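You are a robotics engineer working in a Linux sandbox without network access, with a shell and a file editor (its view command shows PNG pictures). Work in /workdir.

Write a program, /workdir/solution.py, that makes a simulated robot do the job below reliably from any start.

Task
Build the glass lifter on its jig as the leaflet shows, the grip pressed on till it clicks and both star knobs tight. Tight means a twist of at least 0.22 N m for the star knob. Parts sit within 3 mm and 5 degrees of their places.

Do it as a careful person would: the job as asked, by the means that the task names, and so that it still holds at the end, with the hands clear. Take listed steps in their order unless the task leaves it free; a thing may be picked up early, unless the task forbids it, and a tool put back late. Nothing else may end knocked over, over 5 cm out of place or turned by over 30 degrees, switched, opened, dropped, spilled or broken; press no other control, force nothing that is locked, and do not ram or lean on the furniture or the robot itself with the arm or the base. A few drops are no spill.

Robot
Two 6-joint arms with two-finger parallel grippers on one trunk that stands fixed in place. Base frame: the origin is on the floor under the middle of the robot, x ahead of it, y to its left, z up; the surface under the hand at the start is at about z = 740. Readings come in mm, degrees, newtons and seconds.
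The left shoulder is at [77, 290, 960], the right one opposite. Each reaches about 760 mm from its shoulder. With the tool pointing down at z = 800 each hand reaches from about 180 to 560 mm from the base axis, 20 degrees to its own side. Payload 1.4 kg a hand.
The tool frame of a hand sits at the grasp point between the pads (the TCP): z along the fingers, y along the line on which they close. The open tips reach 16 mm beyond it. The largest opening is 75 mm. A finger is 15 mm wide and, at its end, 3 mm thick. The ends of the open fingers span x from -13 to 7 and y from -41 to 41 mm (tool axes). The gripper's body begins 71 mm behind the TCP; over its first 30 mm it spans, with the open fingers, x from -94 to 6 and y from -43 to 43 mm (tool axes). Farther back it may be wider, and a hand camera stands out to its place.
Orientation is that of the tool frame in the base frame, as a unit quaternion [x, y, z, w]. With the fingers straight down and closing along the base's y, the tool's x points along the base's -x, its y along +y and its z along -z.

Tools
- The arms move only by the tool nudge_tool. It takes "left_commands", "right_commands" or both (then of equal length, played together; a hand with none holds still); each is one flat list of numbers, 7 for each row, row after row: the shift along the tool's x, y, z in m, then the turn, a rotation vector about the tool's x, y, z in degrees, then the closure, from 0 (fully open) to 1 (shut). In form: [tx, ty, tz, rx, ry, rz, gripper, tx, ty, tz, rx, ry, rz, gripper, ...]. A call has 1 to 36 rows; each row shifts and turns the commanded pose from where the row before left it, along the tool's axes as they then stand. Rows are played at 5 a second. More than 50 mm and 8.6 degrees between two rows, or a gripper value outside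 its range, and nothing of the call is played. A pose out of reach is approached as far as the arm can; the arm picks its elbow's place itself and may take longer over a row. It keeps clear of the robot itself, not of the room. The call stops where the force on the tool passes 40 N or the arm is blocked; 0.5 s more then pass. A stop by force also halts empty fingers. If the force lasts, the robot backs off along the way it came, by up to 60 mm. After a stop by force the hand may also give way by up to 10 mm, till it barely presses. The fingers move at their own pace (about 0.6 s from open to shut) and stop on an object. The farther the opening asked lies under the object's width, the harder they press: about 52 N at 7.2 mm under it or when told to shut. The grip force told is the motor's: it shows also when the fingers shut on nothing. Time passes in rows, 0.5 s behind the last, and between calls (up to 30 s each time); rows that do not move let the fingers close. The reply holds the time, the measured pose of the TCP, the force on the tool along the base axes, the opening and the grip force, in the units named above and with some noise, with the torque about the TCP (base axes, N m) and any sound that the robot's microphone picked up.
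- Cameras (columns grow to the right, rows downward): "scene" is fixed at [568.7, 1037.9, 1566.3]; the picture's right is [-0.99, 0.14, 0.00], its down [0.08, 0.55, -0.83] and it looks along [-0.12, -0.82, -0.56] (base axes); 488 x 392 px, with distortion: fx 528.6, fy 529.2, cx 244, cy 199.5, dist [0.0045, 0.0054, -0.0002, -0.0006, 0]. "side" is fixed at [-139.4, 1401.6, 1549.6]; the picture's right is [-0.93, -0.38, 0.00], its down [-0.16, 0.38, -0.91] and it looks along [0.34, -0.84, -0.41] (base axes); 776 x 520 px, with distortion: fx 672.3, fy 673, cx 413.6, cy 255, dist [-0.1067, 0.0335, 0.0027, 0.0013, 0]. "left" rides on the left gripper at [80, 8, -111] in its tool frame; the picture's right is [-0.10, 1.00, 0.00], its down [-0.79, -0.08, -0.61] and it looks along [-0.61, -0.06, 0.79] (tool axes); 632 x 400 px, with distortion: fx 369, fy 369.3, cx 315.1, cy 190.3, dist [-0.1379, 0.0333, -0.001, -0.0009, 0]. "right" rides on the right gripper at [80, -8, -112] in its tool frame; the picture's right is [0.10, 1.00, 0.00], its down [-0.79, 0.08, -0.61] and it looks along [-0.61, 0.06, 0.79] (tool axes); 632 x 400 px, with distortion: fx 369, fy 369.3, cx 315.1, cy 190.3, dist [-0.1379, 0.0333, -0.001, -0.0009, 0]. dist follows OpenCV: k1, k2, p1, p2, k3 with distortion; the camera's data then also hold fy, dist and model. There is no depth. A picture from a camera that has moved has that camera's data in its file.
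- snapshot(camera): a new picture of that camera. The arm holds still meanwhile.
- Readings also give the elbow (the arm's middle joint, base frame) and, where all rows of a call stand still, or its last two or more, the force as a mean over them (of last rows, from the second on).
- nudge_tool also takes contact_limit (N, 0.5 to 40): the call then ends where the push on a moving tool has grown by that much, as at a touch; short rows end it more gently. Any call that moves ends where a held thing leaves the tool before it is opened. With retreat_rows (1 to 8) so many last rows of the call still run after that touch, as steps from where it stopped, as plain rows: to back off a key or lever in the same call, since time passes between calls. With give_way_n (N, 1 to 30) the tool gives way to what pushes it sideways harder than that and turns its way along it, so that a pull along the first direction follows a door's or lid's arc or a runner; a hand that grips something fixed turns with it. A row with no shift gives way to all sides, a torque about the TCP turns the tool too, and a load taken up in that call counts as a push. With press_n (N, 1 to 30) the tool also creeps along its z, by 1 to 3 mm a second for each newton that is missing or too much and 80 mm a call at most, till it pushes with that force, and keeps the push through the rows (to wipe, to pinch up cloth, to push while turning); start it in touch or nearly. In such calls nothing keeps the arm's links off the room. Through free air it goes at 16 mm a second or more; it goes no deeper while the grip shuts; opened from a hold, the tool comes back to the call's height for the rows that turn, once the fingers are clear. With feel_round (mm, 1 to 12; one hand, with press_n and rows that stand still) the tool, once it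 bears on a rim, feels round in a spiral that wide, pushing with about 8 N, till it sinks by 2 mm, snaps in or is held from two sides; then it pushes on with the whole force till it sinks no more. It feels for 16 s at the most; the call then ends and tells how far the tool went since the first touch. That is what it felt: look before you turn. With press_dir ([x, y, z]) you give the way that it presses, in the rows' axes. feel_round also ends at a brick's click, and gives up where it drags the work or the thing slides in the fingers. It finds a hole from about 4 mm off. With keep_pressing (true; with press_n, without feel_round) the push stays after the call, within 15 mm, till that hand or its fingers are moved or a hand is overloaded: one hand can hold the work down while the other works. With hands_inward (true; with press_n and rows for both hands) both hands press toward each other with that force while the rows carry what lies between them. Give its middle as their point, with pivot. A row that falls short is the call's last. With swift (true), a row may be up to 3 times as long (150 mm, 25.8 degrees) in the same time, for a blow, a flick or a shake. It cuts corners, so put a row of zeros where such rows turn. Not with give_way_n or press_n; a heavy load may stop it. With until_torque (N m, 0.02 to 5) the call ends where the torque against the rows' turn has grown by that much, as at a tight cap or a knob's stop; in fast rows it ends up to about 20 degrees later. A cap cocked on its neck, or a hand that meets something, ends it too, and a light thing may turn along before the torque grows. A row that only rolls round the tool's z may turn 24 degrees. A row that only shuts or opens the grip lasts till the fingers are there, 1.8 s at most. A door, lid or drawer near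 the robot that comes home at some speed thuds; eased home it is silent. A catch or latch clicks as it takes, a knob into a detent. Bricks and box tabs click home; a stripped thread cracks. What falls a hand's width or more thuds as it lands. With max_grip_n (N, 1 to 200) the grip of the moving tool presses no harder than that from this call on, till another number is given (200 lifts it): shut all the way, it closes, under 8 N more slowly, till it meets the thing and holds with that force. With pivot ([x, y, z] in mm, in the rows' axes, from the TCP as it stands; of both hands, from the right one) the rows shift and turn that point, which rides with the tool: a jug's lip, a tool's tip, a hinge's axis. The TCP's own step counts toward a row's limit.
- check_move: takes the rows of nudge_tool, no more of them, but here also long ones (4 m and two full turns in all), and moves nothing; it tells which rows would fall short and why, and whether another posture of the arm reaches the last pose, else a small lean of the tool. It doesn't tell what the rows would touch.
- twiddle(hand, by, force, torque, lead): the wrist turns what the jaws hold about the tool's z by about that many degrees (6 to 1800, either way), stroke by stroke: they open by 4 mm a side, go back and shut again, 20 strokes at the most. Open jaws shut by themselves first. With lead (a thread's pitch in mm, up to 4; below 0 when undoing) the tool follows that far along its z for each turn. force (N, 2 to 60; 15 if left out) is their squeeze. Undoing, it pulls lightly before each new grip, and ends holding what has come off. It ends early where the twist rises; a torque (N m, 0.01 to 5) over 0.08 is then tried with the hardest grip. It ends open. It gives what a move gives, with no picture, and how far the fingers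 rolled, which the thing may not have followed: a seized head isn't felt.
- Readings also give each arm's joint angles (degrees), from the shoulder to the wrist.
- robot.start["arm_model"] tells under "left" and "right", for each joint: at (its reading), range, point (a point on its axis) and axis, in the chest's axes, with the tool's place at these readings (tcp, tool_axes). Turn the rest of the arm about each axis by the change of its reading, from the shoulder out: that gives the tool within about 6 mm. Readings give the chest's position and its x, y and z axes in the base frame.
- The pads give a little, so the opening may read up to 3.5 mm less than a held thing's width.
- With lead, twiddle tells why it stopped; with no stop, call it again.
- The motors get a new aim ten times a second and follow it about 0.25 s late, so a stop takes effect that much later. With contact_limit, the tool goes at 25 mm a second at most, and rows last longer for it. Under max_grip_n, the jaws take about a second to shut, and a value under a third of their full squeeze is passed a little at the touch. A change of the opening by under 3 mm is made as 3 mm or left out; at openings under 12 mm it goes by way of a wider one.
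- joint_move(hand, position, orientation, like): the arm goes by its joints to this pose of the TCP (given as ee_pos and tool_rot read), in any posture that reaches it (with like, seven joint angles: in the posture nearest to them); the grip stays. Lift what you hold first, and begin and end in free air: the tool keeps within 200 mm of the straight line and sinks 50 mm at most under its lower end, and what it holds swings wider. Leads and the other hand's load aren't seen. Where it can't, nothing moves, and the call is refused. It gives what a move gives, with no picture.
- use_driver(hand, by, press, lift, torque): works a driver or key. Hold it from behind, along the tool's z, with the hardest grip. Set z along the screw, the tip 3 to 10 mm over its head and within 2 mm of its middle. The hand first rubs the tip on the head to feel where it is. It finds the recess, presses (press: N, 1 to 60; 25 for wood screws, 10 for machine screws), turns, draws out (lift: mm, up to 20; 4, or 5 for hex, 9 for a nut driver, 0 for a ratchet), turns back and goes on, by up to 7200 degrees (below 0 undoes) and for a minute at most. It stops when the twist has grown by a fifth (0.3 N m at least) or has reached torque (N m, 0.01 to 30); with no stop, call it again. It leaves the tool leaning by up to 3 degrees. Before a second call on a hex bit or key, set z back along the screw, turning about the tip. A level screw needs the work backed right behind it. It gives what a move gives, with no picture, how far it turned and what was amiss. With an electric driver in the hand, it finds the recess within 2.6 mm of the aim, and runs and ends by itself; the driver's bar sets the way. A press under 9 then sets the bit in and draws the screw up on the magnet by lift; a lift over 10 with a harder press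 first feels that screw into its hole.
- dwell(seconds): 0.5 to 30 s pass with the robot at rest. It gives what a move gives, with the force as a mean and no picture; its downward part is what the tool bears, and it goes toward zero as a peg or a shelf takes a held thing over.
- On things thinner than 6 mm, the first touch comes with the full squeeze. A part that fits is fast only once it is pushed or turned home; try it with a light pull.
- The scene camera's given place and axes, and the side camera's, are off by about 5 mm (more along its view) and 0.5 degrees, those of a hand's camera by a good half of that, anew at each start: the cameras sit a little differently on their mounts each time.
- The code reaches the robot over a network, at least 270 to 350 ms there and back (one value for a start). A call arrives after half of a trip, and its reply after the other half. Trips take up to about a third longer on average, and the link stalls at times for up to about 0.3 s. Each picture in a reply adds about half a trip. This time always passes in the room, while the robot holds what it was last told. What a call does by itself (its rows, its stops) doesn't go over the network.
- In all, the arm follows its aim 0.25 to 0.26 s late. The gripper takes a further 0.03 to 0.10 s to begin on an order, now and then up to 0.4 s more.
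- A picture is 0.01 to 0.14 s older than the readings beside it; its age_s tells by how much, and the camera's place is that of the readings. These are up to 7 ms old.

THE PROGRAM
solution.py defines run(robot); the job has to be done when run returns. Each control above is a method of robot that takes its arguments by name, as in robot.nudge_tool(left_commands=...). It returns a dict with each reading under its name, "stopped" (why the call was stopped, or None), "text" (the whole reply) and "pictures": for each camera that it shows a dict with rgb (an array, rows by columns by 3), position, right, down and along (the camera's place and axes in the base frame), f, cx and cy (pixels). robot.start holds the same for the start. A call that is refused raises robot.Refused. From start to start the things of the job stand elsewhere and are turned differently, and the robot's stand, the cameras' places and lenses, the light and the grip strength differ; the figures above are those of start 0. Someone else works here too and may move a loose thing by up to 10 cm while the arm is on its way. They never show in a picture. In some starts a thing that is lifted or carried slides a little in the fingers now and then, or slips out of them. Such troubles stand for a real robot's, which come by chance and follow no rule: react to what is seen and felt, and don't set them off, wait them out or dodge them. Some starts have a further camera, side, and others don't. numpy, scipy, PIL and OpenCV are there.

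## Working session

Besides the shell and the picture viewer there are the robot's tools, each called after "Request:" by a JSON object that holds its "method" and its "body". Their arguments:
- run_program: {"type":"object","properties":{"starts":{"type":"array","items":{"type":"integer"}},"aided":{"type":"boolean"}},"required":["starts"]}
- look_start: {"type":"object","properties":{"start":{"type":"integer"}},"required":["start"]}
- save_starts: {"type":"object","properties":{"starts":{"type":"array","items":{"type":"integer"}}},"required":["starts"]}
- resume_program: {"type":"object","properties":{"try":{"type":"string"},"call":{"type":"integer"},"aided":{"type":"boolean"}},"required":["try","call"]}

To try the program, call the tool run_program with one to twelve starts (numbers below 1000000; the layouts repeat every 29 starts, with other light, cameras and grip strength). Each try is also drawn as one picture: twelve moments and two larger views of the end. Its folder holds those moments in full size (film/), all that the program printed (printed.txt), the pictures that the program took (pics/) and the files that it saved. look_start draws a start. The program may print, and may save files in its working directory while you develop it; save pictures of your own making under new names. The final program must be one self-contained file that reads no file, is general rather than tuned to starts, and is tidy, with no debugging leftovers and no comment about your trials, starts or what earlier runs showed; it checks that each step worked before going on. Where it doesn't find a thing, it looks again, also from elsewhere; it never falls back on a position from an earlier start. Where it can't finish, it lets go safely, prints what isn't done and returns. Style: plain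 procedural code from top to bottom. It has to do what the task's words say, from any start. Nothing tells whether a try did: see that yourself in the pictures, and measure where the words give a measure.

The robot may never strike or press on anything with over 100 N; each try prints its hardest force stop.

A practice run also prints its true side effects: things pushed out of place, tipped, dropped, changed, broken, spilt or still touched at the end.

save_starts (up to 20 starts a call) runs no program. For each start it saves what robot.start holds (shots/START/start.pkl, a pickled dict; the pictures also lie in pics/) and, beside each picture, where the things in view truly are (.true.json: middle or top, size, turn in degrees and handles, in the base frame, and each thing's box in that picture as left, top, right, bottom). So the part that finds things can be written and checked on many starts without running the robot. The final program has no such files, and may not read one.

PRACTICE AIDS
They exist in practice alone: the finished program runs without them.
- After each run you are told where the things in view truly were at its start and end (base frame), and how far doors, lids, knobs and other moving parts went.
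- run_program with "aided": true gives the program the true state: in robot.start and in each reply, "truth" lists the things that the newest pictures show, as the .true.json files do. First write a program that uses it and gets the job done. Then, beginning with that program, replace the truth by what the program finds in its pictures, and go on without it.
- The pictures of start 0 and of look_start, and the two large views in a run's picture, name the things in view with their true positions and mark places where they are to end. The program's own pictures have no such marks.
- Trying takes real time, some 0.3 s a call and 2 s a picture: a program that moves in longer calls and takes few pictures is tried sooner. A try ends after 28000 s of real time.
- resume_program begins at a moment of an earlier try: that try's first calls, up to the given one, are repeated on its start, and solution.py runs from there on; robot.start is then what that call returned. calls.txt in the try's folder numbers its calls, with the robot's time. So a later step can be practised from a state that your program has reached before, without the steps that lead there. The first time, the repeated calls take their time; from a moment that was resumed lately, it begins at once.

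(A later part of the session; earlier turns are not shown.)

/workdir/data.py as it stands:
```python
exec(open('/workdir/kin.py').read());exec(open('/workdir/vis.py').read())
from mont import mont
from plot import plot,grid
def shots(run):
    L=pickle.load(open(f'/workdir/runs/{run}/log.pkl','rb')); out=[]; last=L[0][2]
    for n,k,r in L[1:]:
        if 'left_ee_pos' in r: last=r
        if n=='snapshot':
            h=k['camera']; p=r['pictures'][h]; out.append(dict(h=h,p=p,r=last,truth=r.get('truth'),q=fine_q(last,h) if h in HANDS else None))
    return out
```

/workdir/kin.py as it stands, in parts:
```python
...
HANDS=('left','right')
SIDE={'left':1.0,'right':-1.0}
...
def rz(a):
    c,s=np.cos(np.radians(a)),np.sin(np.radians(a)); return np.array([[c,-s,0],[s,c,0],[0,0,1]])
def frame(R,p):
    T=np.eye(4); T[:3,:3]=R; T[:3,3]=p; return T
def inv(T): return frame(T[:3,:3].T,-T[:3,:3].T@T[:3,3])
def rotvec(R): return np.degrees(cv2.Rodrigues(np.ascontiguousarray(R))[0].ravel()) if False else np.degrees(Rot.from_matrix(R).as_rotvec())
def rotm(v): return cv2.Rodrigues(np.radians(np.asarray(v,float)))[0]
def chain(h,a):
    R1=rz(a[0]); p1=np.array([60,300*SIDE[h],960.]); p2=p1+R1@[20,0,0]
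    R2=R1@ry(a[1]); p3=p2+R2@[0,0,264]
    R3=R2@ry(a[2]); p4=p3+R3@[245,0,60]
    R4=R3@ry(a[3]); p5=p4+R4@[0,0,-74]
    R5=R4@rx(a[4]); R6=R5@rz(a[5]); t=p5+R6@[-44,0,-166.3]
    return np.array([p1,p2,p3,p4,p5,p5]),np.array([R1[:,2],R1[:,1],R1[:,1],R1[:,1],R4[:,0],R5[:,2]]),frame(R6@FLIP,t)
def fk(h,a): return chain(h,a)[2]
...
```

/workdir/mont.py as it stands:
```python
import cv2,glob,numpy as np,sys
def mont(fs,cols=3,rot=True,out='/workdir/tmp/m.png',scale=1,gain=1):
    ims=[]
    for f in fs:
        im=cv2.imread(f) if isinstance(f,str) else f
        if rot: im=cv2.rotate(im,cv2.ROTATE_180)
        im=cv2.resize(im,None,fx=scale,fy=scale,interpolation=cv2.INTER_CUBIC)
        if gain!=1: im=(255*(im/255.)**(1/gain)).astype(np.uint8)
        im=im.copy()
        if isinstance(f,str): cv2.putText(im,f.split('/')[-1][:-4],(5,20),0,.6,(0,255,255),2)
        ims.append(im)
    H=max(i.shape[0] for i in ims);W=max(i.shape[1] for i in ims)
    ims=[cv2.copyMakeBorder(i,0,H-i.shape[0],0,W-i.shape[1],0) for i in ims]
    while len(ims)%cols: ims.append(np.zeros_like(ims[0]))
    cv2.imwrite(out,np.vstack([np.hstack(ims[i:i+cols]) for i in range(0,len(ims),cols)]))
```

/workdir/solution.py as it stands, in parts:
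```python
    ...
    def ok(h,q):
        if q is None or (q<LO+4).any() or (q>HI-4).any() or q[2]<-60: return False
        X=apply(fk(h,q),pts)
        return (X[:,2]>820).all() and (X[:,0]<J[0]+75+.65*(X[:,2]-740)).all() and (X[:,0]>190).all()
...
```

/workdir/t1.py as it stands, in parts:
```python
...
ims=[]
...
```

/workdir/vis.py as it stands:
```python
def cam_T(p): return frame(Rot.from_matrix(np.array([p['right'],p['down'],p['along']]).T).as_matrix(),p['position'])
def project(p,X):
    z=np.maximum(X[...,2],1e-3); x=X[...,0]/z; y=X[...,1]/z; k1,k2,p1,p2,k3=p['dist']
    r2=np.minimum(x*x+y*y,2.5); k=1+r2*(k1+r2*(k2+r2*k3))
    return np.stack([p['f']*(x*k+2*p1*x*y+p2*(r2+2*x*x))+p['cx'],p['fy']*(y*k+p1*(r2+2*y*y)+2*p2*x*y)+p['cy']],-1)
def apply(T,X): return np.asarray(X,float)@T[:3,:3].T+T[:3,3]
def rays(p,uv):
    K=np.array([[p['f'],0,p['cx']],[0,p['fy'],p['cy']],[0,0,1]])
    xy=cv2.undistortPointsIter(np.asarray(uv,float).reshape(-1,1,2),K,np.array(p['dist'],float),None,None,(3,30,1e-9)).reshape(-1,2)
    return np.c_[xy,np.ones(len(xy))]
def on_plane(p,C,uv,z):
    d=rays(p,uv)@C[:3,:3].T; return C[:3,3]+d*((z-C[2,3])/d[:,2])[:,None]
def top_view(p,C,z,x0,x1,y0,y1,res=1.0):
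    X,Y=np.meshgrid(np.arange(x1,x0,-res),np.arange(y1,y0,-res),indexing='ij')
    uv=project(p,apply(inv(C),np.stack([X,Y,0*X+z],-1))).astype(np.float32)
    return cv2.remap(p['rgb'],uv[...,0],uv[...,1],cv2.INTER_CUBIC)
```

View /workdir/tmp/m.png

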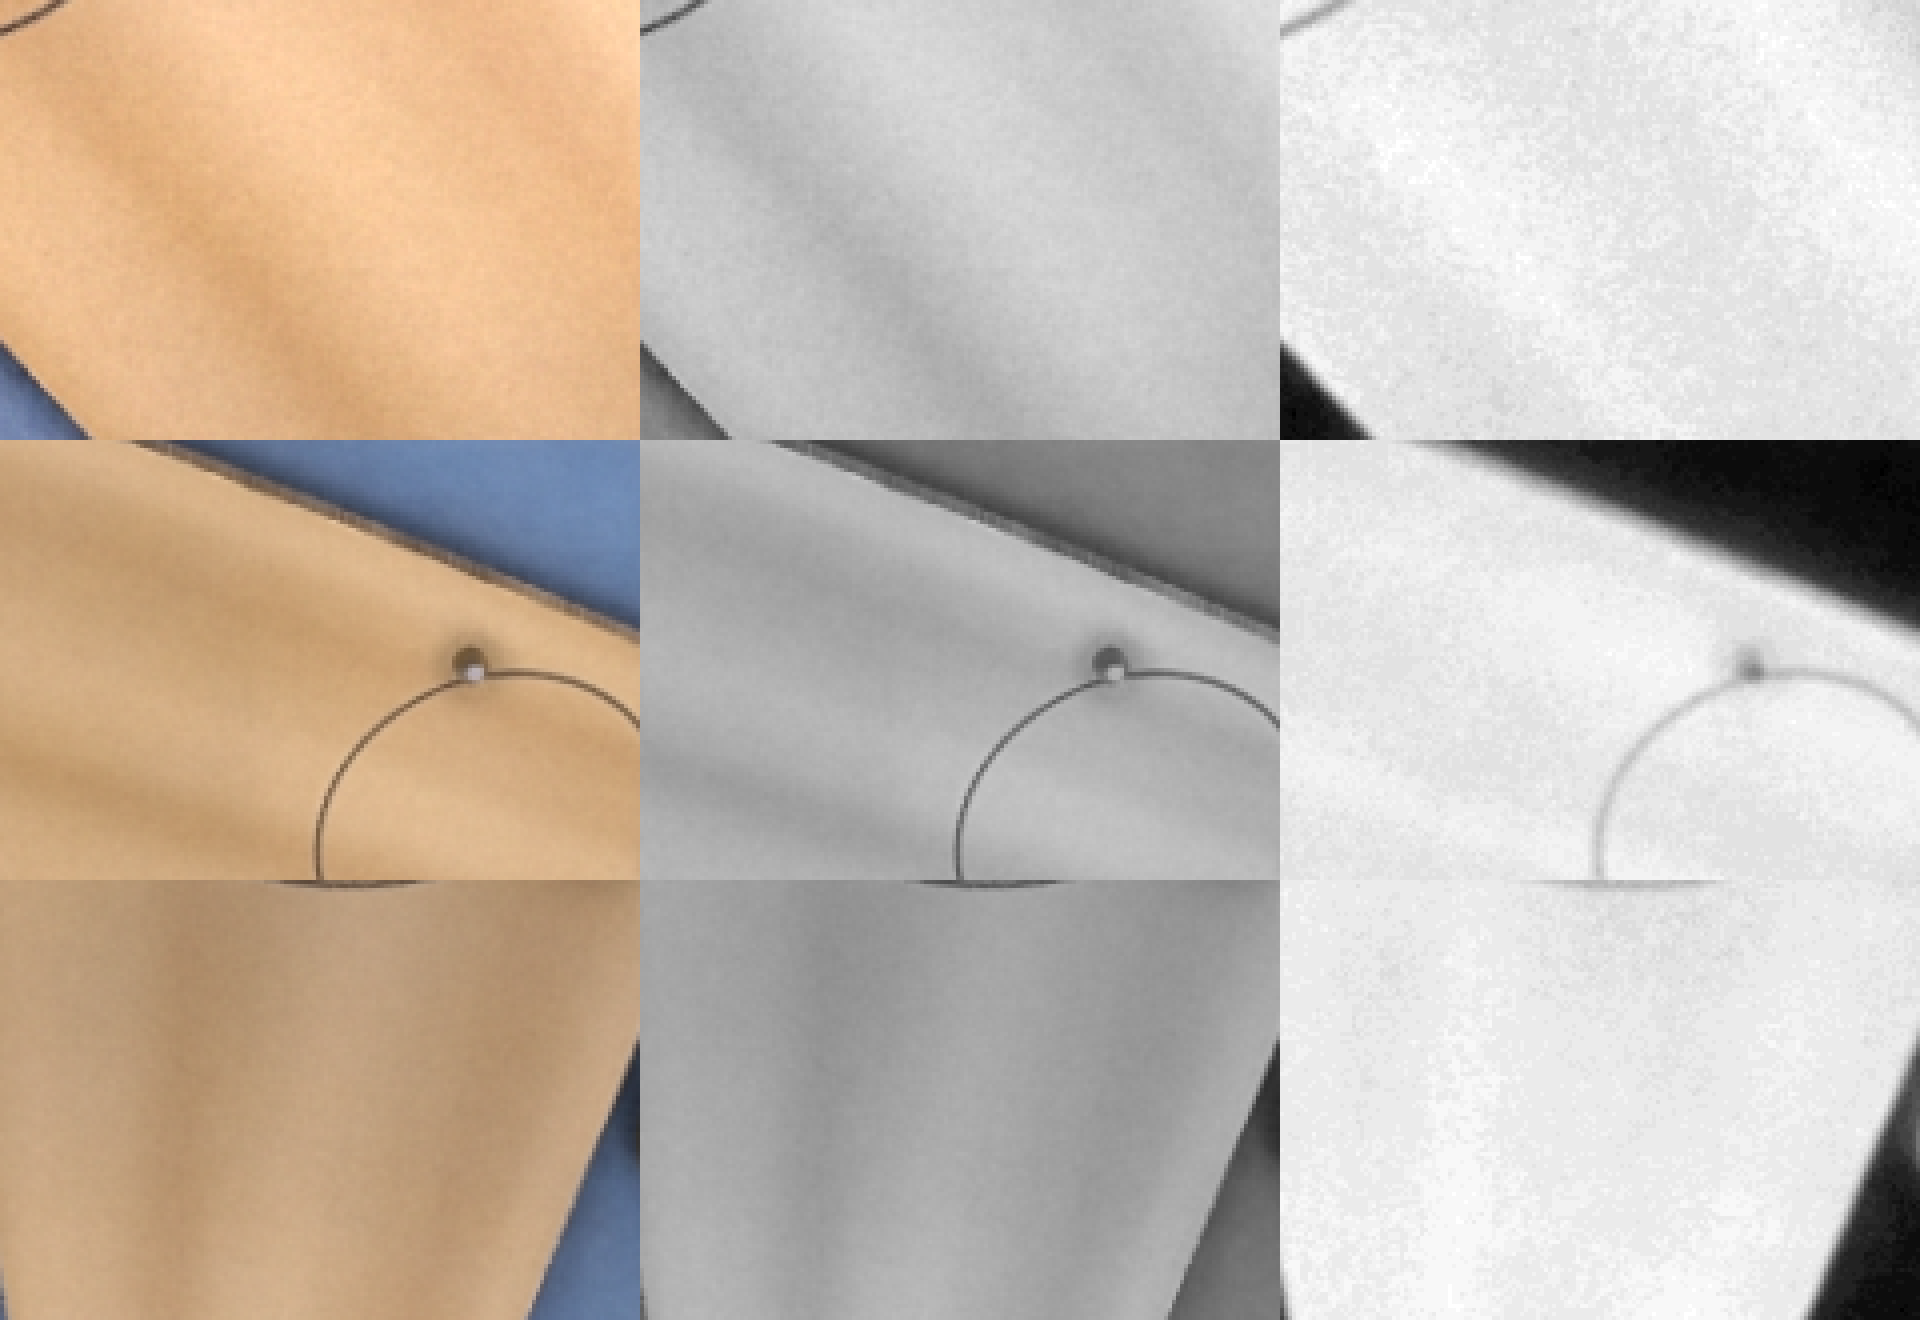

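```bash
cd /workdir; cat >> vis.py <<'EOF'

# ---- edge models
ANY,DARK,LIGHT,WARM,LINE,YELLOW,RED,ONBLUE=range(8)
TINT=np.array([[0,0,0],[.33,.34,.33],[-.33,-.34,-.33],[-.7,-.3,0],[.5,.4,.1],[-.3,-.45,.75],[-.45,.55,.35],[0,.4,.6]])
def seg(a,b,out,kind,step=4.0,trim=1.0,w=1.0):
    a,b=np.array(a,float),np.array(b,float); n=np.linalg.norm(b-a); t=(b-a)/n
    k=max(2,int(round((n-2*trim)/step))+1); s=np.linspace(trim,n-trim,k)
    return np.c_[a+s[:,None]*t,np.tile([*t,*out,kind,w],(k,1))]
def ring(c,r,kind,n=48,sign=1,w=1.0):
    a=(np.arange(n)+.5)*2*np.pi/n; e=np.c_[np.cos(a),np.sin(a),0*a]
    return np.c_[np.array(c,float)+r*e,-e[:,1],e[:,0],0*a,sign*e,np.full(n,kind),np.full(n,w)]
def facing(E,eye): return ((eye-E[:,:3])*E[:,6:9]).sum(1)/np.linalg.norm(eye-E[:,:3],axis=1)
def prepare(p):
    p=dict(p); p['img']=cv2.GaussianBlur(p['rgb'].astype(np.float32),(0,0),.6); p['mask']=np.zeros(p['rgb'].shape[:2],np.uint8); return p
def image_points(p,T,E):
    X=apply(T,E[:,:3]); u=project(p,X)
    t=project(p,X+.05*E[:,3:6]@T[:3,:3].T)-u; o=project(p,X+.05*E[:,6:9]@T[:3,:3].T)-u
    n=np.c_[t[:,1],-t[:,0]]/(np.linalg.norm(t,axis=1)[:,None]+1e-12); n*=np.where((n*o).sum(1)<0,-1,1)[:,None]
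    return X,u,n
def seen(p,X,u,mask,border=3):
    H,W=mask.shape; ok=(X[:,2]>20)&(u[:,0]>border)&(u[:,0]<W-1-border)&(u[:,1]>border)&(u[:,1]<H-1-border)&(np.hypot(X[:,0],X[:,1])<1.35*X[:,2])
    ok[ok]=mask[np.round(u[ok,1]).astype(int),np.round(u[ok,0]).astype(int)]==0
    return ok
def sample(img,u): return cv2.remap(img,u[...,0].astype(np.float32),u[...,1].astype(np.float32),cv2.INTER_LINEAR,borderMode=cv2.BORDER_REPLICATE)
def response(p,u,n,kind,s):
    """Edge strength at offsets s (half-pixel steps) along the normals."""
    s=np.r_[s[0]-np.arange(4,0,-1)*.5,s,s[-1]+np.arange(1,5)*.5]
    at=u[:,None]+s[None,:,None]*n[:,None]; t=np.c_[-n[:,1],n[:,0]][:,None]
    I=(sample(p['img'],at)+sample(p['img'],at+1.2*t)+sample(p['img'],at-1.2*t))/3
    g=I[:,6:-2]-I[:,2:-6]; w=TINT[kind][:,None]; r=(g*w).sum(2)
    r=np.where((kind==ANY)[:,None],np.sqrt((g*g).mean(2)),r)
    v=(I*w).sum(2); line=(v[:,8:]+v[:,:-8])/2-v[:,4:-4]-.3*np.abs(v[:,8:]-v[:,:-8])
    return np.where((kind==LINE)[:,None],line*1.5,r)/(.04*I.mean((1,2))+4)[:,None]
def peaks(r,s,count=3):
    mid=r[:,1:-1]; top=np.where((mid>=r[:,:-2])&(mid>r[:,2:])&(mid>.45),mid,0)
    k=np.argsort(-top,1)[:,:count]; i=np.arange(len(r))[:,None]; a,b,c=r[i,k],r[i,k+1],r[i,k+2]
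    return s[k+1]+.5*np.clip(.5*(a-c)/np.minimum(a-2*b+c,-1e-6),-1,1),top[i,k]
def pose_jacobian(p,T,E,X,n):
    """Pixels along the normals for a shift (mm) and turn (degrees) in the thing's own frame."""
    u=project(p,X); G=np.stack([((project(p,X+.01*e)-u)*n).sum(1)/.01 for e in T[:3,:3].T],1)
    return np.c_[G,np.radians(np.cross(E[:,:3],G))]
def twist(d): return frame(rotm(d[3:]),d[:3])
def untwist(T): return np.r_[T[:3,3],rotvec(T[:3,:3])]
def measure(p,T,model,reach,mask):
    E=model(inv(T)[:3,3]); X,u,n=image_points(p,T,E); ok=seen(p,X,u,mask); E,X,u,n=E[ok],X[ok],u[ok],n[ok]
    if len(E)<6: return None
    s=np.arange(-reach,reach+.1,.5); r=response(p,u,n,E[:,9].astype(int),s)
    r[sample(mask,u[:,None]+s[None,:,None]*n[:,None])>0]=0
    off,power=peaks(r,s)
    return dict(E=E,u=u,n=n,off=off,power=power,J=pose_jacobian(p,T,E,X,n),share=ok.mean())
def fit(p,T0,model,sigma,T=None,reaches=(8,4,2.5),mask=None):
    mask=p['mask'] if mask is None else mask
    P=np.diag(1/np.square(np.array(sigma,float))) if np.ndim(sigma)==1 else np.array(sigma)
    T=T0.copy() if T is None else T
    for reach in reaches:
        m=measure(p,T,model,reach,mask)
        if m is None: return None
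        d=np.zeros(6); back=untwist(inv(T0)@T); i=np.arange(len(m['J']))
        worth=m['power']/(m['power']+1.5)*np.sqrt(m['power']/(m['power'].max(1,keepdims=True)+1e-9))
        for soft in np.geomspace(reach*.6,max(.5,reach*.15),6):
            e=m['off']-(m['J']@d)[:,None]; w=worth/(1+(e/soft)**2/2)**2; k=w.argmax(1)
            w,y=w[i,k]*m['E'][:,10],m['off'][i,k]
            H=(m['J']*w[:,None]).T@m['J']/(.5+.3*soft)**2; g=m['J'].T@(w*y)/(.5+.3*soft)**2
            d=np.linalg.solve(H+P,g-P@back)
        T=T@twist(d)
    e=y-m['J']@d; good=(np.abs(e)<1.0)&(m['power'][i,k]>.7)
    m.update(T=T,H=H,g=g-H@d,e=e,w=w,good=good,score=good.mean(),count=int(good.sum()))
    return m
def slide(p,T,model,radius,step=2,mask=None):
    """Best shift of the model across the picture."""
    mask=p['mask'] if mask is None else mask
    E=model(inv(T)[:3,3]); X,u,n=image_points(p,T,E); ok=seen(p,X,u,p['mask']*0,-radius*0+3)
    if ok.sum()<6: return T,0
    E,X,u,n=E[ok],X[ok],u[ok],n[ok]; a=np.arange(-radius,radius+.1,step); D=np.stack(np.meshgrid(a,a),-1).reshape(-1,2)
    img=cv2.GaussianBlur(p['img'],(0,0),step*.6); at=u[:,None]+D[None]; h=n[:,None]*(.5+.6*step); kind=E[:,9].astype(int)
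    A,B,C=sample(img,at+h),sample(img,at-h),sample(img,at); w=TINT[kind][:,None]
    r=np.where((kind==ANY)[:,None],np.sqrt(((A-B)**2).mean(2)),np.where((kind==LINE)[:,None],2*((A+B-2*C)*w).sum(2)-np.abs(((A-B)*w).sum(2)),((A-B)*w).sum(2)))
    r=np.maximum(r,0); r=np.where(sample(mask,at)>0,.1,r/(r+20)); sc=(r*E[:,10:11]).sum(0)/E[:,10].sum(); k=sc.argmax()
    z=X[:,2].mean(); return frame(np.eye(3),[D[k,0]*z/p['f'],D[k,1]*z/p['fy'],0])@T,sc[k]
def draw(p,m,scale=1,im=None):
    if im is None: im=cv2.resize(p['rgb'][...,::-1],None,fx=scale,fy=scale,interpolation=cv2.INTER_CUBIC)
    if m is not None:
        X,u,n=image_points(p,m['T'],m['E'])
        for a,g in zip(u,m['good']): cv2.circle(im,tuple(np.round(((a+.5)*scale-.5)*16).astype(int).tolist()),14,(0,255,0) if g else (255,0,255),-1,cv2.LINE_AA,4)
    return im
MOUNT={'left':frame(rotm([-28.45,-31.38,91.78]),[80.1,7.8,-111.8]),'right':frame(rotm([-30.58,-27.74,81.12]),[80.1,-7.8,-111.5])}
def fill_hull(p,T,pts,mask):
    pts=np.array(pts,float); i,j=np.triu_indices(len(pts),1)
    u=project(p,apply(T,np.vstack([pts,(pts[i]+pts[j])/2]))); cv2.fillConvexPoly(mask,cv2.convexHull(np.round(np.clip(u,-3000,3000)).astype(np.int32)),1)
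def hand_mask(p,h,M,width,grow=4):
    mask=np.zeros(p['rgb'].shape[:2],np.uint8); T=inv(M); s=SIDE[h]; w=width/2
    for f in(1,-1):
        def P(pts): return [(x,f*(w+y),z) for x,y,z in pts]
        fill_hull(p,T,P([(7,0,16),(7,1.5,16),(-7,0,16),(-7,1.5,16),(7,6,-8),(7,0,-8),(-25,0,-8)]),mask)
        fill_hull(p,T,P([(7,6,-8),(7,0,-8),(-25,0,-8),(7,24,-50),(7,0,-50),(-57,0,-50)]),mask)
        fill_hull(p,T,P([(7,24,-50),(7,0,-50),(-57,0,-50),(7,24,-66),(7,0,-66),(-80,0,-66),(-80,24,-66)]),mask)
    fill_hull(p,T,[(x,s*(w+y),z) for x in(7,-15) for y in(-36,22) for z in(-62,-72)],mask)
    fill_hull(p,T,[(x,y,z) for x in(7,-94) for y in(-43,43) for z in(-70,-100)],mask)
    return cv2.dilate(mask,cv2.getStructuringElement(cv2.MORPH_ELLIPSE,(2*grow+1,2*grow+1))) if grow else mask
EOF
cat > models.py <<'EOF'
G=dict(jl=195.,jw=60.,jh=12.,jr=46.,tab0=47.,tab1=59.,tabw=6.)
def jig_model(eye):
    E=[]; L,W,H=G['jl'],G['jw'],G['jh']
    for s in(1,-1):
        for a,b,o in(((-L,s*W),(L,s*W),(0,s,0)),((s*L,-W),(s*L,W),(s,0,0))):
            top=seg((*a,0),(*b,0),o,WARM,5,3); f=facing(top,eye); E.append(top[(f<-.02)|(f>.2)])
            low=seg((*a,-H),(*b,-H),o,WARM,10,3,w=.3); E.append(low[facing(low,eye)>.3])
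        r=ring((120*s,0,0),G['jr'],LINE,72); a=np.degrees(np.abs(np.arctan2(r[:,7],s*r[:,6]))); E.append(r[(a>22)&(np.abs(a-125)>9)])
        E.append(seg((s*(120+G['tab1']),-5,0),(s*(120+G['tab1']),5,0),(s,0,0),DARK,2.5,1))
    return np.vstack(E)
EOF
cat >> data.py <<'EOF'
exec(open('/workdir/models.py').read())
def shape_step(obs,names,modelf,verbose=True):
    """obs: list of (p,m); one Gauss-Newton step on shape parameters"""
    A=np.zeros((len(names),)*2); b=np.zeros(len(names))
    for p,m in obs:
        T=m['T']; eye=inv(T)[:3,3]; model=m.get('model',modelf); E0=model(eye)
        idx=np.linalg.norm(E0[None,:,:3]-m['E'][:,None,:3],axis=2); ok=idx.min(1)<.3; idx=idx.argmin(1)
        cols=[]
        for nme in names:
            G[nme]+=1e-3; E1=model(eye); G[nme]-=1e-3
            if len(E1)!=len(E0): cols=None; break
            cols.append(((E1[idx,:3]-E0[idx,:3])/1e-3*m['J'][:,:3]).sum(1))
        if cols is None: continue
        K=np.array(cols).T; w=m['w']*ok; J=m['J']; P=m.get('P',np.eye(6)*1e-4)
        Hi=np.linalg.inv((J*w[:,None]).T@J+P*.42); B=(K*w[:,None]).T@J
        A+=(K*w[:,None]).T@K-B@Hi@B.T; b+=K.T@(w*m['e'])
    d=np.linalg.solve(A+np.eye(len(names))*.5,b)
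    for nme,x in zip(names,d): G[nme]+=x
    if verbose: print({n:round(float(G[n]),2) for n in names},np.sqrt(np.diag(np.linalg.inv(A+np.eye(len(names))*1e-6)))*.4)
EOF
cat > t2.py <<'EOF'
exec(open('data.py').read())
JIG={1:(393,-16),5:(459,-121),10:(453,-79),12:(463,-86),15:(449,-127),0:(508,-41)}
obs=[];ims=[];t0=time.time()
for st,(x,y) in JIG.items():
    for i,s in enumerate(shots(f'006_start{st}')):
        p=prepare(s['p']); h=s['h']; p['mask']=hand_mask(p,h,MOUNT[h],s['r'][h+'_width'],12)
        T0=inv(cam_T(p))@frame(rz(90),[x,y,752])
        T,sc=slide(p,T0,jig_model,44,4)
        m=fit(p,T0,jig_model,[30,30,20,4,4,4],T,(16,12,8,4,2.5))
        if m is not None: obs.append((p,m,st,s))
        if st==5 and i%4==0:
            im=draw(p,m); im[p['mask']>0]//=2; ims.append(im)
print(time.time()-t0,len(obs),np.percentile([o[1]['score'] for o in obs],[1,5,10,25,50,75]))
for it in range(4):
    shape_step([o[:2] for o in obs if o[1]['score']>.6],['jl','jw','jh','jr','tab1'],jig_model)
    obs=[(p,fit(p,m['T'],jig_model,[100]*6,None,(4,2.5)),st,s) for p,m,st,s in obs]
    print(np.percentile([o[1]['score'] for o in obs],[1,5,10,25,50,75]),np.median([np.std(o[1]['e'][o[1]['good']]) for o in obs]))
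pickle.dump([dict(st=st,h=s['h'],q=s['q'],C=cam_T(p),T=m['T'],H=m['H'],score=m['score'],count=m['count'],w=s['r'][s['h']+'_width']) for p,m,st,s in obs],open('tmp/jigobs.pkl','wb'))
mont(ims[:15],cols=3)
EOF
python3 t2.py
```

```text
35.53456735610962 432 [0.5  0.83 0.89 0.95 0.99 1.  ]
{'jl': 194.7, 'jw': 59.71, 'jh': 11.26, 'jr': 45.64, 'tab1': 58.95} [0.01 0.01 0.05 0.01 0.02]
[0.52 0.9  0.94 0.98 1.   1.  ] 0.1969373824408993
{'jl': 194.62, 'jw': 59.67, 'jh': 11.1, 'jr': 45.54, 'tab1': 58.96} [0.01 0.01 0.03 0.   0.01]
[0.52 0.89 0.94 0.98 1.   1.  ] 0.1946299251211
{'jl': 194.61, 'jw': 59.67, 'jh': 11.05, 'jr': 45.52, 'tab1': 58.97} [0.01 0.01 0.03 0.   0.01]
[0.53 0.9  0.94 0.98 1.   1.  ] 0.1934261950786121
{'jl': 194.6, 'jw': 59.68, 'jh': 11.03, 'jr': 45.52, 'tab1': 58.98} [0.01 0.01 0.03 0.   0.01]
[0.53 0.9  0.94 0.98 1.   1.  ] 0.19445056408529113
```

View /workdir/tmp/m.png

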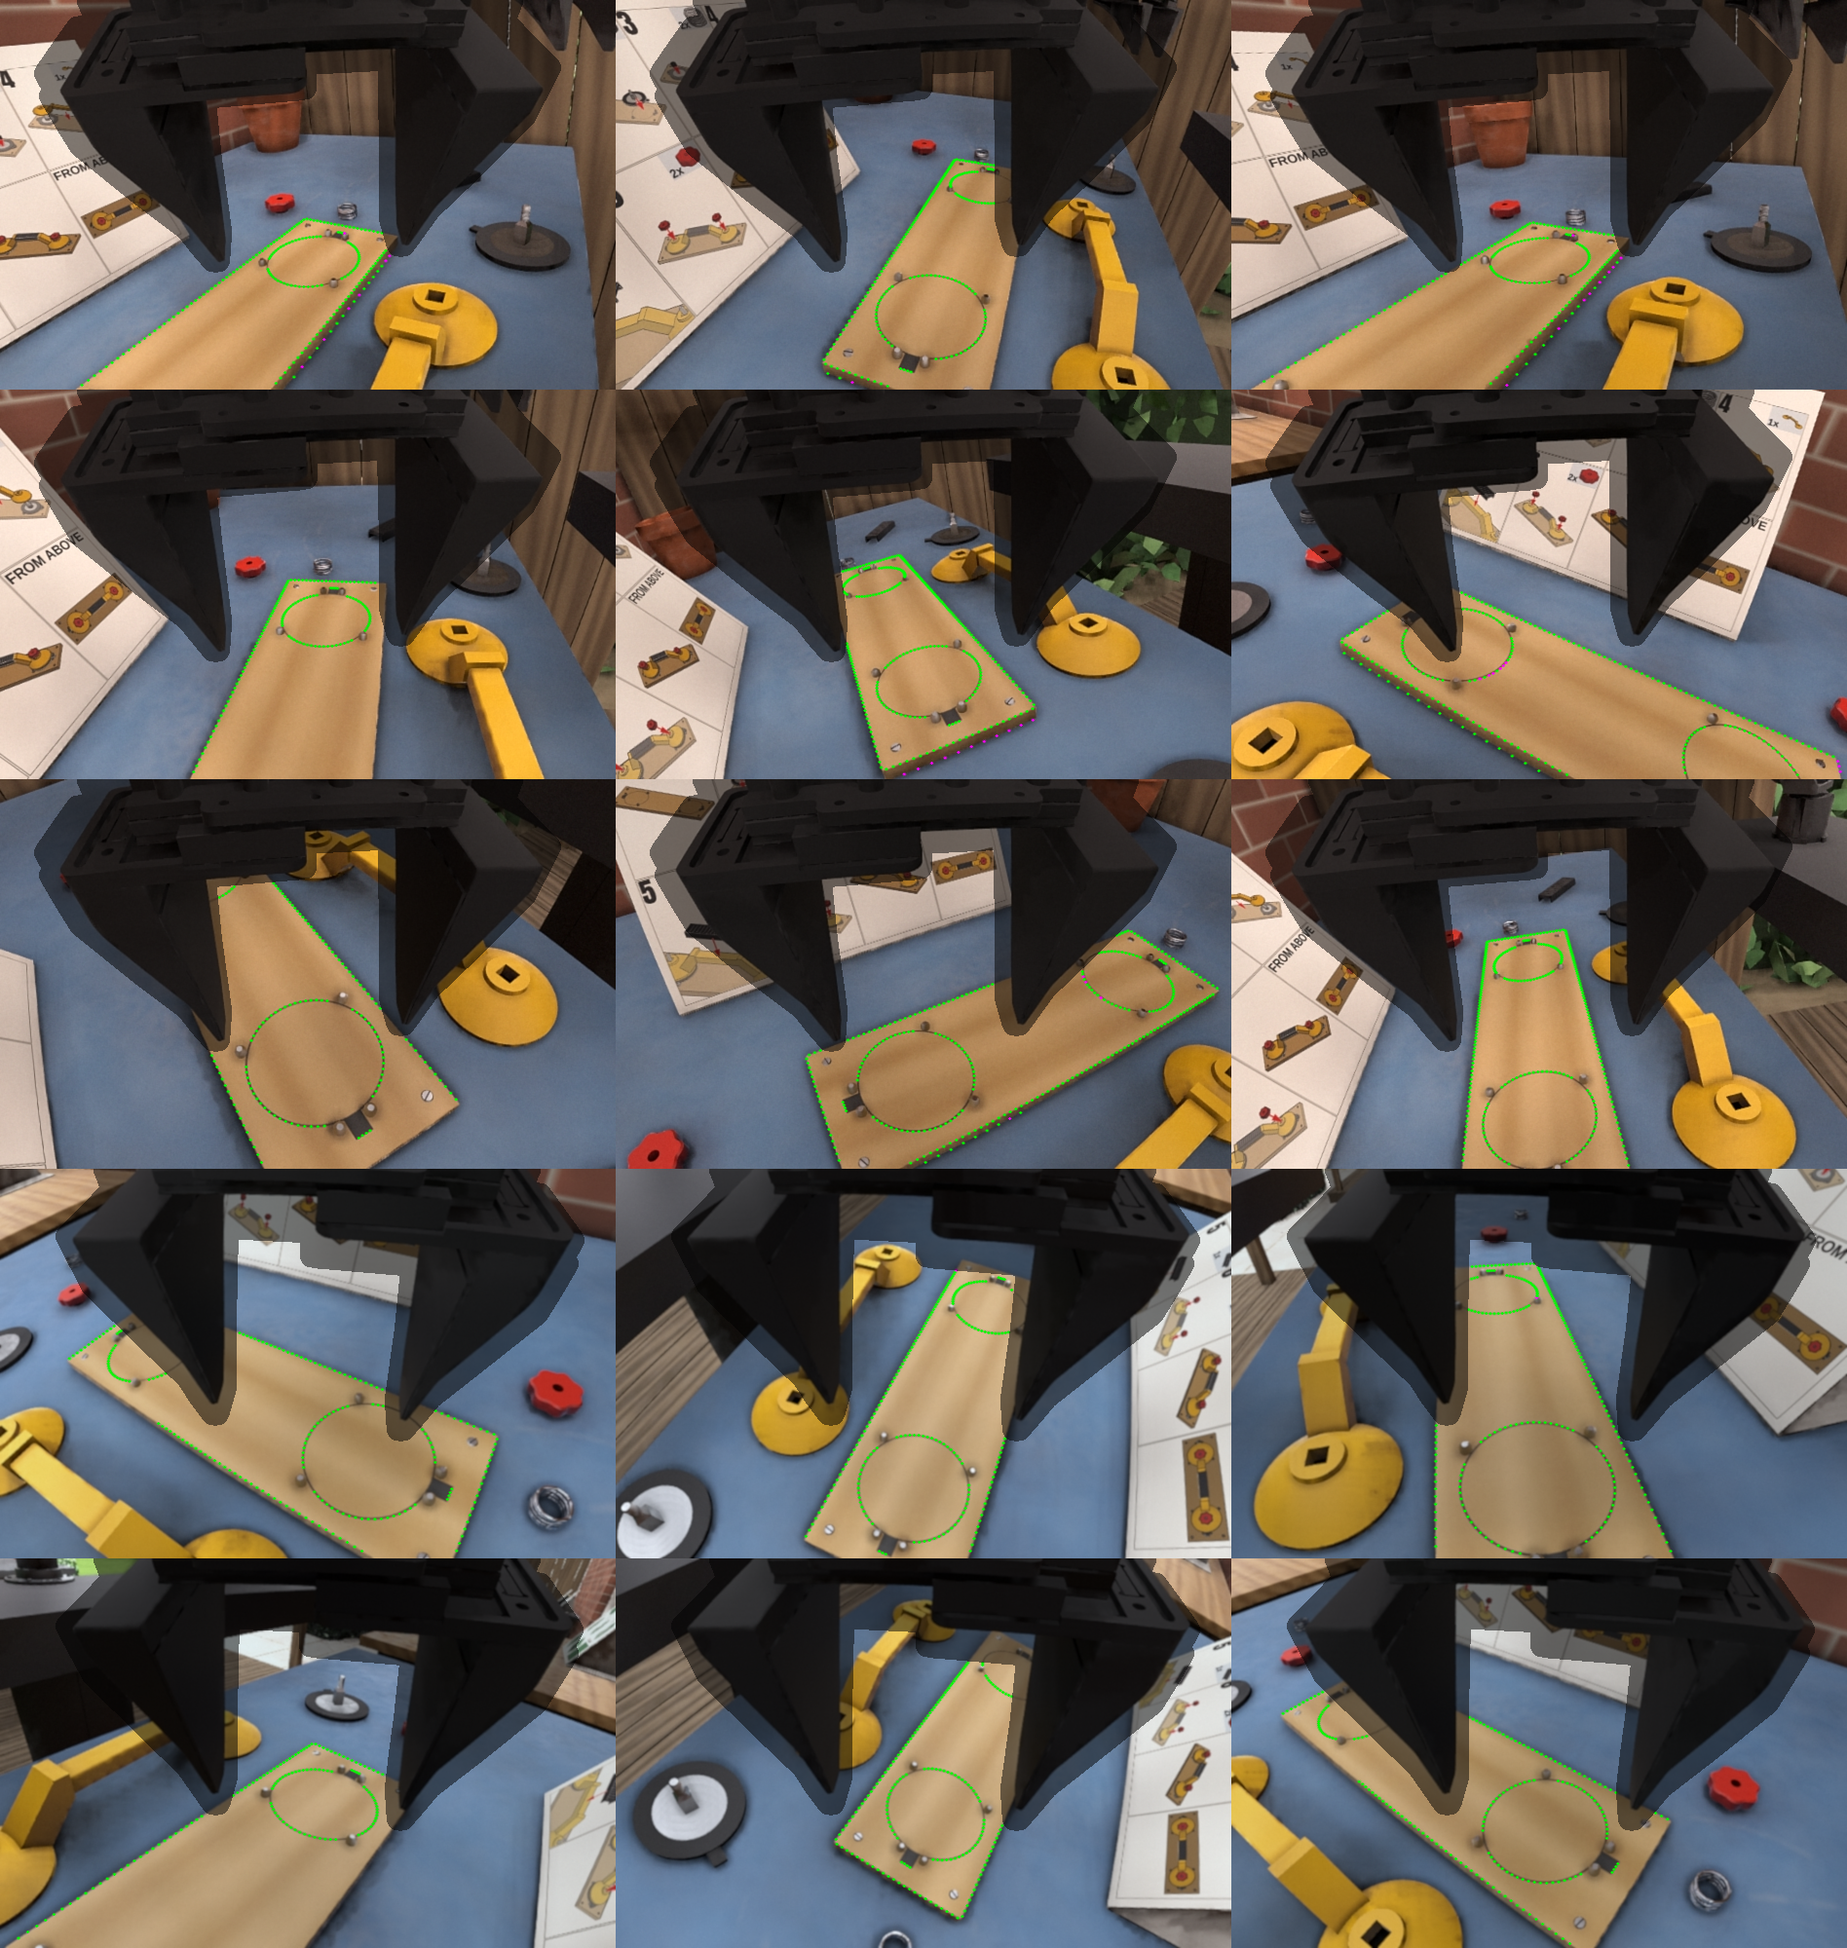

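```bash
cd /workdir; cat > t3.py <<'EOF'
exec(open('data.py').read())
from scipy.optimize import least_squares
O=[o for o in pickle.load(open('tmp/jigobs.pkl','rb')) if o['score']>.85 and o['count']>100]
JIG={1:(393,-16),5:(459,-121),10:(453,-79),12:(463,-86),15:(449,-127),0:(508,-41)}
def grav(h,q):
    P,A,T=chain(h,q)
    com=[(P[1]+P[2])/2,(P[2]+P[3])/2,(P[3]+P[4])/2,P[4],apply(T,[-35,0,-100])]; mass=[1.4,1.0,.45,.35,.8]
    return np.array([sum(m*np.cross(c-P[j],[0,0,-9.81])@A[j] for c,m in list(zip(com,mass))[max(j-1,0):])/1000 for j in range(6)])
for st in JIG:
    Os=[o for o in O if o['st']==st]
    for h in HANDS:
        os=[o for o in Os if o['h']==h]; prev=None
        for o in os:
            o['g']=grav(h,o['q']); o['dir']=np.sign(o['q']-prev) if prev is not None else np.zeros(6); prev=o['q']
def run(st,terms,show=False):
    Os=[o for o in O if o['st']==st]
    n=12+6*len(terms)
    def res(x,raw=False):
        Jg=frame(rz(90+x[3]),np.array([*JIG[st],752])+x[:3]); out=[]
        for o in Os:
            a=x[4:4+n] if o['h']=='left' else x[4+n:]
            dq=a[:6]+sum(a[12+6*i:18+6*i]*f(o) for i,f in enumerate(terms))
            C=fk(o['h'],o['q']+dq)@inv(fk(o['h'],o['q']))@o['C']@twist(a[6:12])
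            e=untwist(inv(C)@Jg@inv(o['T']))
            out.append(e if raw else e/[.5,.5,.5,.1,.1,.1])
        return np.array(out) if raw else np.r_[np.ravel(out),x[2]/1.,x[4:]/np.tile([3]*6+[3,3,3,.4,.4,.4]+[3]*(n-12),2)]
    r=least_squares(res,np.zeros(4+2*n),loss='soft_l1',max_nfev=8); e=res(r.x,True)
    print(st,'rms',np.sqrt((e**2).mean(0)),'jig',r.x[:4])
    if show:
        for a in(r.x[4:4+n],r.x[4+n:]): print('   ',*a.reshape(-1,6))
for st in list(JIG)[:3]:
    run(st,[],1); run(st,[lambda o:o['g']],1); run(st,[lambda o:o['g'],lambda o:o['dir'],lambda o:np.tanh(o['g']/.05)*[0,0,0,1,1,1]],1)
EOF
time python3 t3.py
```

```text
1 rms [3.03 2.18 1.87 0.3  0.29 0.31] jig [ 3.5  -1.76  1.16  1.57]
    [ 0.67 -2.51  4.15 -1.52  0.13  1.54] [-1.12 -1.18 -0.4   0.07 -0.14  0.84]
    [ 2.87 -0.49  1.04 -2.13 -0.56 -1.97] [ 1.41 -0.92 -0.25 -0.17  0.47 -0.87]
1 rms [5.03 4.69 4.09 0.33 0.38 0.43] jig [ 2.14 -1.01  0.87  1.68]
    [ 0.79 -1.66  0.19 -2.27  0.13  1.09] [-0.7  -0.44 -0.09  0.05  0.15  0.6 ] [-0.   -0.11  0.98 -0.42  0.16  0.01]
    [ 3.83 -0.55  0.11 -2.84 -0.58 -2.31] [ 1.27 -0.82  0.01 -0.52 -0.02 -0.51] [-0.   -0.    0.46 -0.17  0.18  0.01]
1 rms [4.78 4.3  3.43 0.36 0.36 0.46] jig [ 2.07 -1.01  0.86  1.99]
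    [ 0.61 -1.51  0.19 -2.48  0.16  1.2 ] [-0.63 -0.4   0.03  0.06  0.38  0.47] [-0.   -0.2   1.16 -0.33  0.03  0.01] [ 0.1  -0.08 -0.11 -0.07 -0.11  0.16] [-0.    0.    0.   -0.09  0.01  0.2 ]
    [ 3.8  -0.6   0.05 -2.28 -0.63 -2.24] [ 1.36 -0.7   0.16 -0.42  0.3  -0.58] [ 0.   -0.02  0.36 -0.31 -0.03 -0.01] [-0.11  0.29  0.25  0.03 -0.13 -0.05] [ 0.   -0.   -0.    0.01  0.13 -0.11]
5 rms [1.89 2.03 1.74 0.26 0.23 0.31] jig [ 1.25 -1.95  1.04  0.09]
    [ 1.17 -2.2   2.34 -2.4  -1.52  0.29] [-0.36 -1.46 -1.29 -0.36  0.24  0.58]
    [-0.66  0.02  0.1  -0.97  3.07 -0.5 ] [ 0.15 -0.16  0.29  0.23 -0.01  0.15]
5 rms [1.87 2.72 1.99 0.54 0.51 0.53] jig [ 0.4  -0.8   0.75  0.35]
    [ 1.2  -0.83 -0.05 -2.22 -1.53  0.24] [-0.18 -0.57 -0.45 -1.01  0.65  0.63] [ 0.   -0.16  0.61 -0.47  0.22  0.01]
    [-0.8   0.47 -0.05 -1.72  4.13 -0.69] [ 0.22 -0.23  0.29  0.98 -0.1   0.15] [ 0.   -0.08  0.1   0.37 -0.04 -0.  ]
5 rms [1.49 2.49 1.58 0.22 0.25 0.23] jig [ 0.54 -1.02  0.61  0.35]
    [ 1.12 -1.23 -0.02 -1.7  -1.63  0.25] [-0.14 -0.76 -0.87 -0.38  0.52  0.4 ] [-0.   -0.15  0.71 -0.38  0.11  0.02] [ 0.    0.01 -0.11 -0.12 -0.08  0.05] [ 0.   -0.   -0.   -1.42  0.37  0.4 ]
    [-0.54  0.23 -0.08 -1.1   3.19 -0.53] [ 0.16 -0.37  0.09  0.25 -0.08  0.15] [ 0.   -0.02  0.03  0.11 -0.09 -0.  ] [-0.18 -0.03 -0.02 -0.08 -0.1   0.01] [ 0.    0.    0.    0.14  0.03 -0.06]
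10 rms [1.13 1.34 1.09 0.24 0.23 0.18] jig [ 4.08 -6.74 -1.17 -0.32]
    [ 0.23  0.08  0.54 -1.25 -1.57  0.83] [-3.45 -0.18  3.39 -0.07  0.19 -0.21]
    [-0.23  0.1   0.25 -0.22 -1.34  2.81] [ 1.2  -2.95 -2.35 -0.34 -0.16  0.08]
10 rms [2.46 2.63 1.34 0.28 0.26 0.25] jig [ 0.62 -0.35  0.36 -0.5 ]
    [ 0.62 -0.37 -0.01 -2.01 -1.82  0.7 ] [-0.4  -0.15  0.21  0.01 -0.07  0.18] [-0.   -0.05  0.44 -0.07 -0.06  0.01]
    [ 0.52 -0.33  0.02 -0.18 -1.28  0.75] [ 0.1  -0.47 -0.49 -0.27  0.31 -0.87] [-0.   -0.01  0.14  0.09  0.03  0.  ]
10 rms [2.53 2.76 1.43 0.39 0.29 0.31] jig [ 0.47 -0.24  0.23 -0.61]
    [ 0.64 -0.4  -0.01 -1.04 -1.74  0.57] [-0.28 -0.07  0.09 -0.24 -0.07 -0.01] [-0.   -0.02  0.4  -0.15 -0.01  0.  ] [-0.08 -0.08 -0.11 -0.18 -0.28  0.1 ] [ 0.   -0.   -0.   -0.65 -0.15  0.07]
    [ 0.6  -0.2   0.04 -0.39 -1.43  0.69] [ 0.12 -0.34 -0.27 -0.19  0.34 -0.86] [-0.   -0.04  0.19  0.03  0.    0.  ] [-0.11 -0.05  0.01  0.01 -0.03 -0.04] [ 0.   -0.    0.    0.    0.04  0.04]
real	0m54.288s
user	0m59.729s
sys	0m0.084s
```

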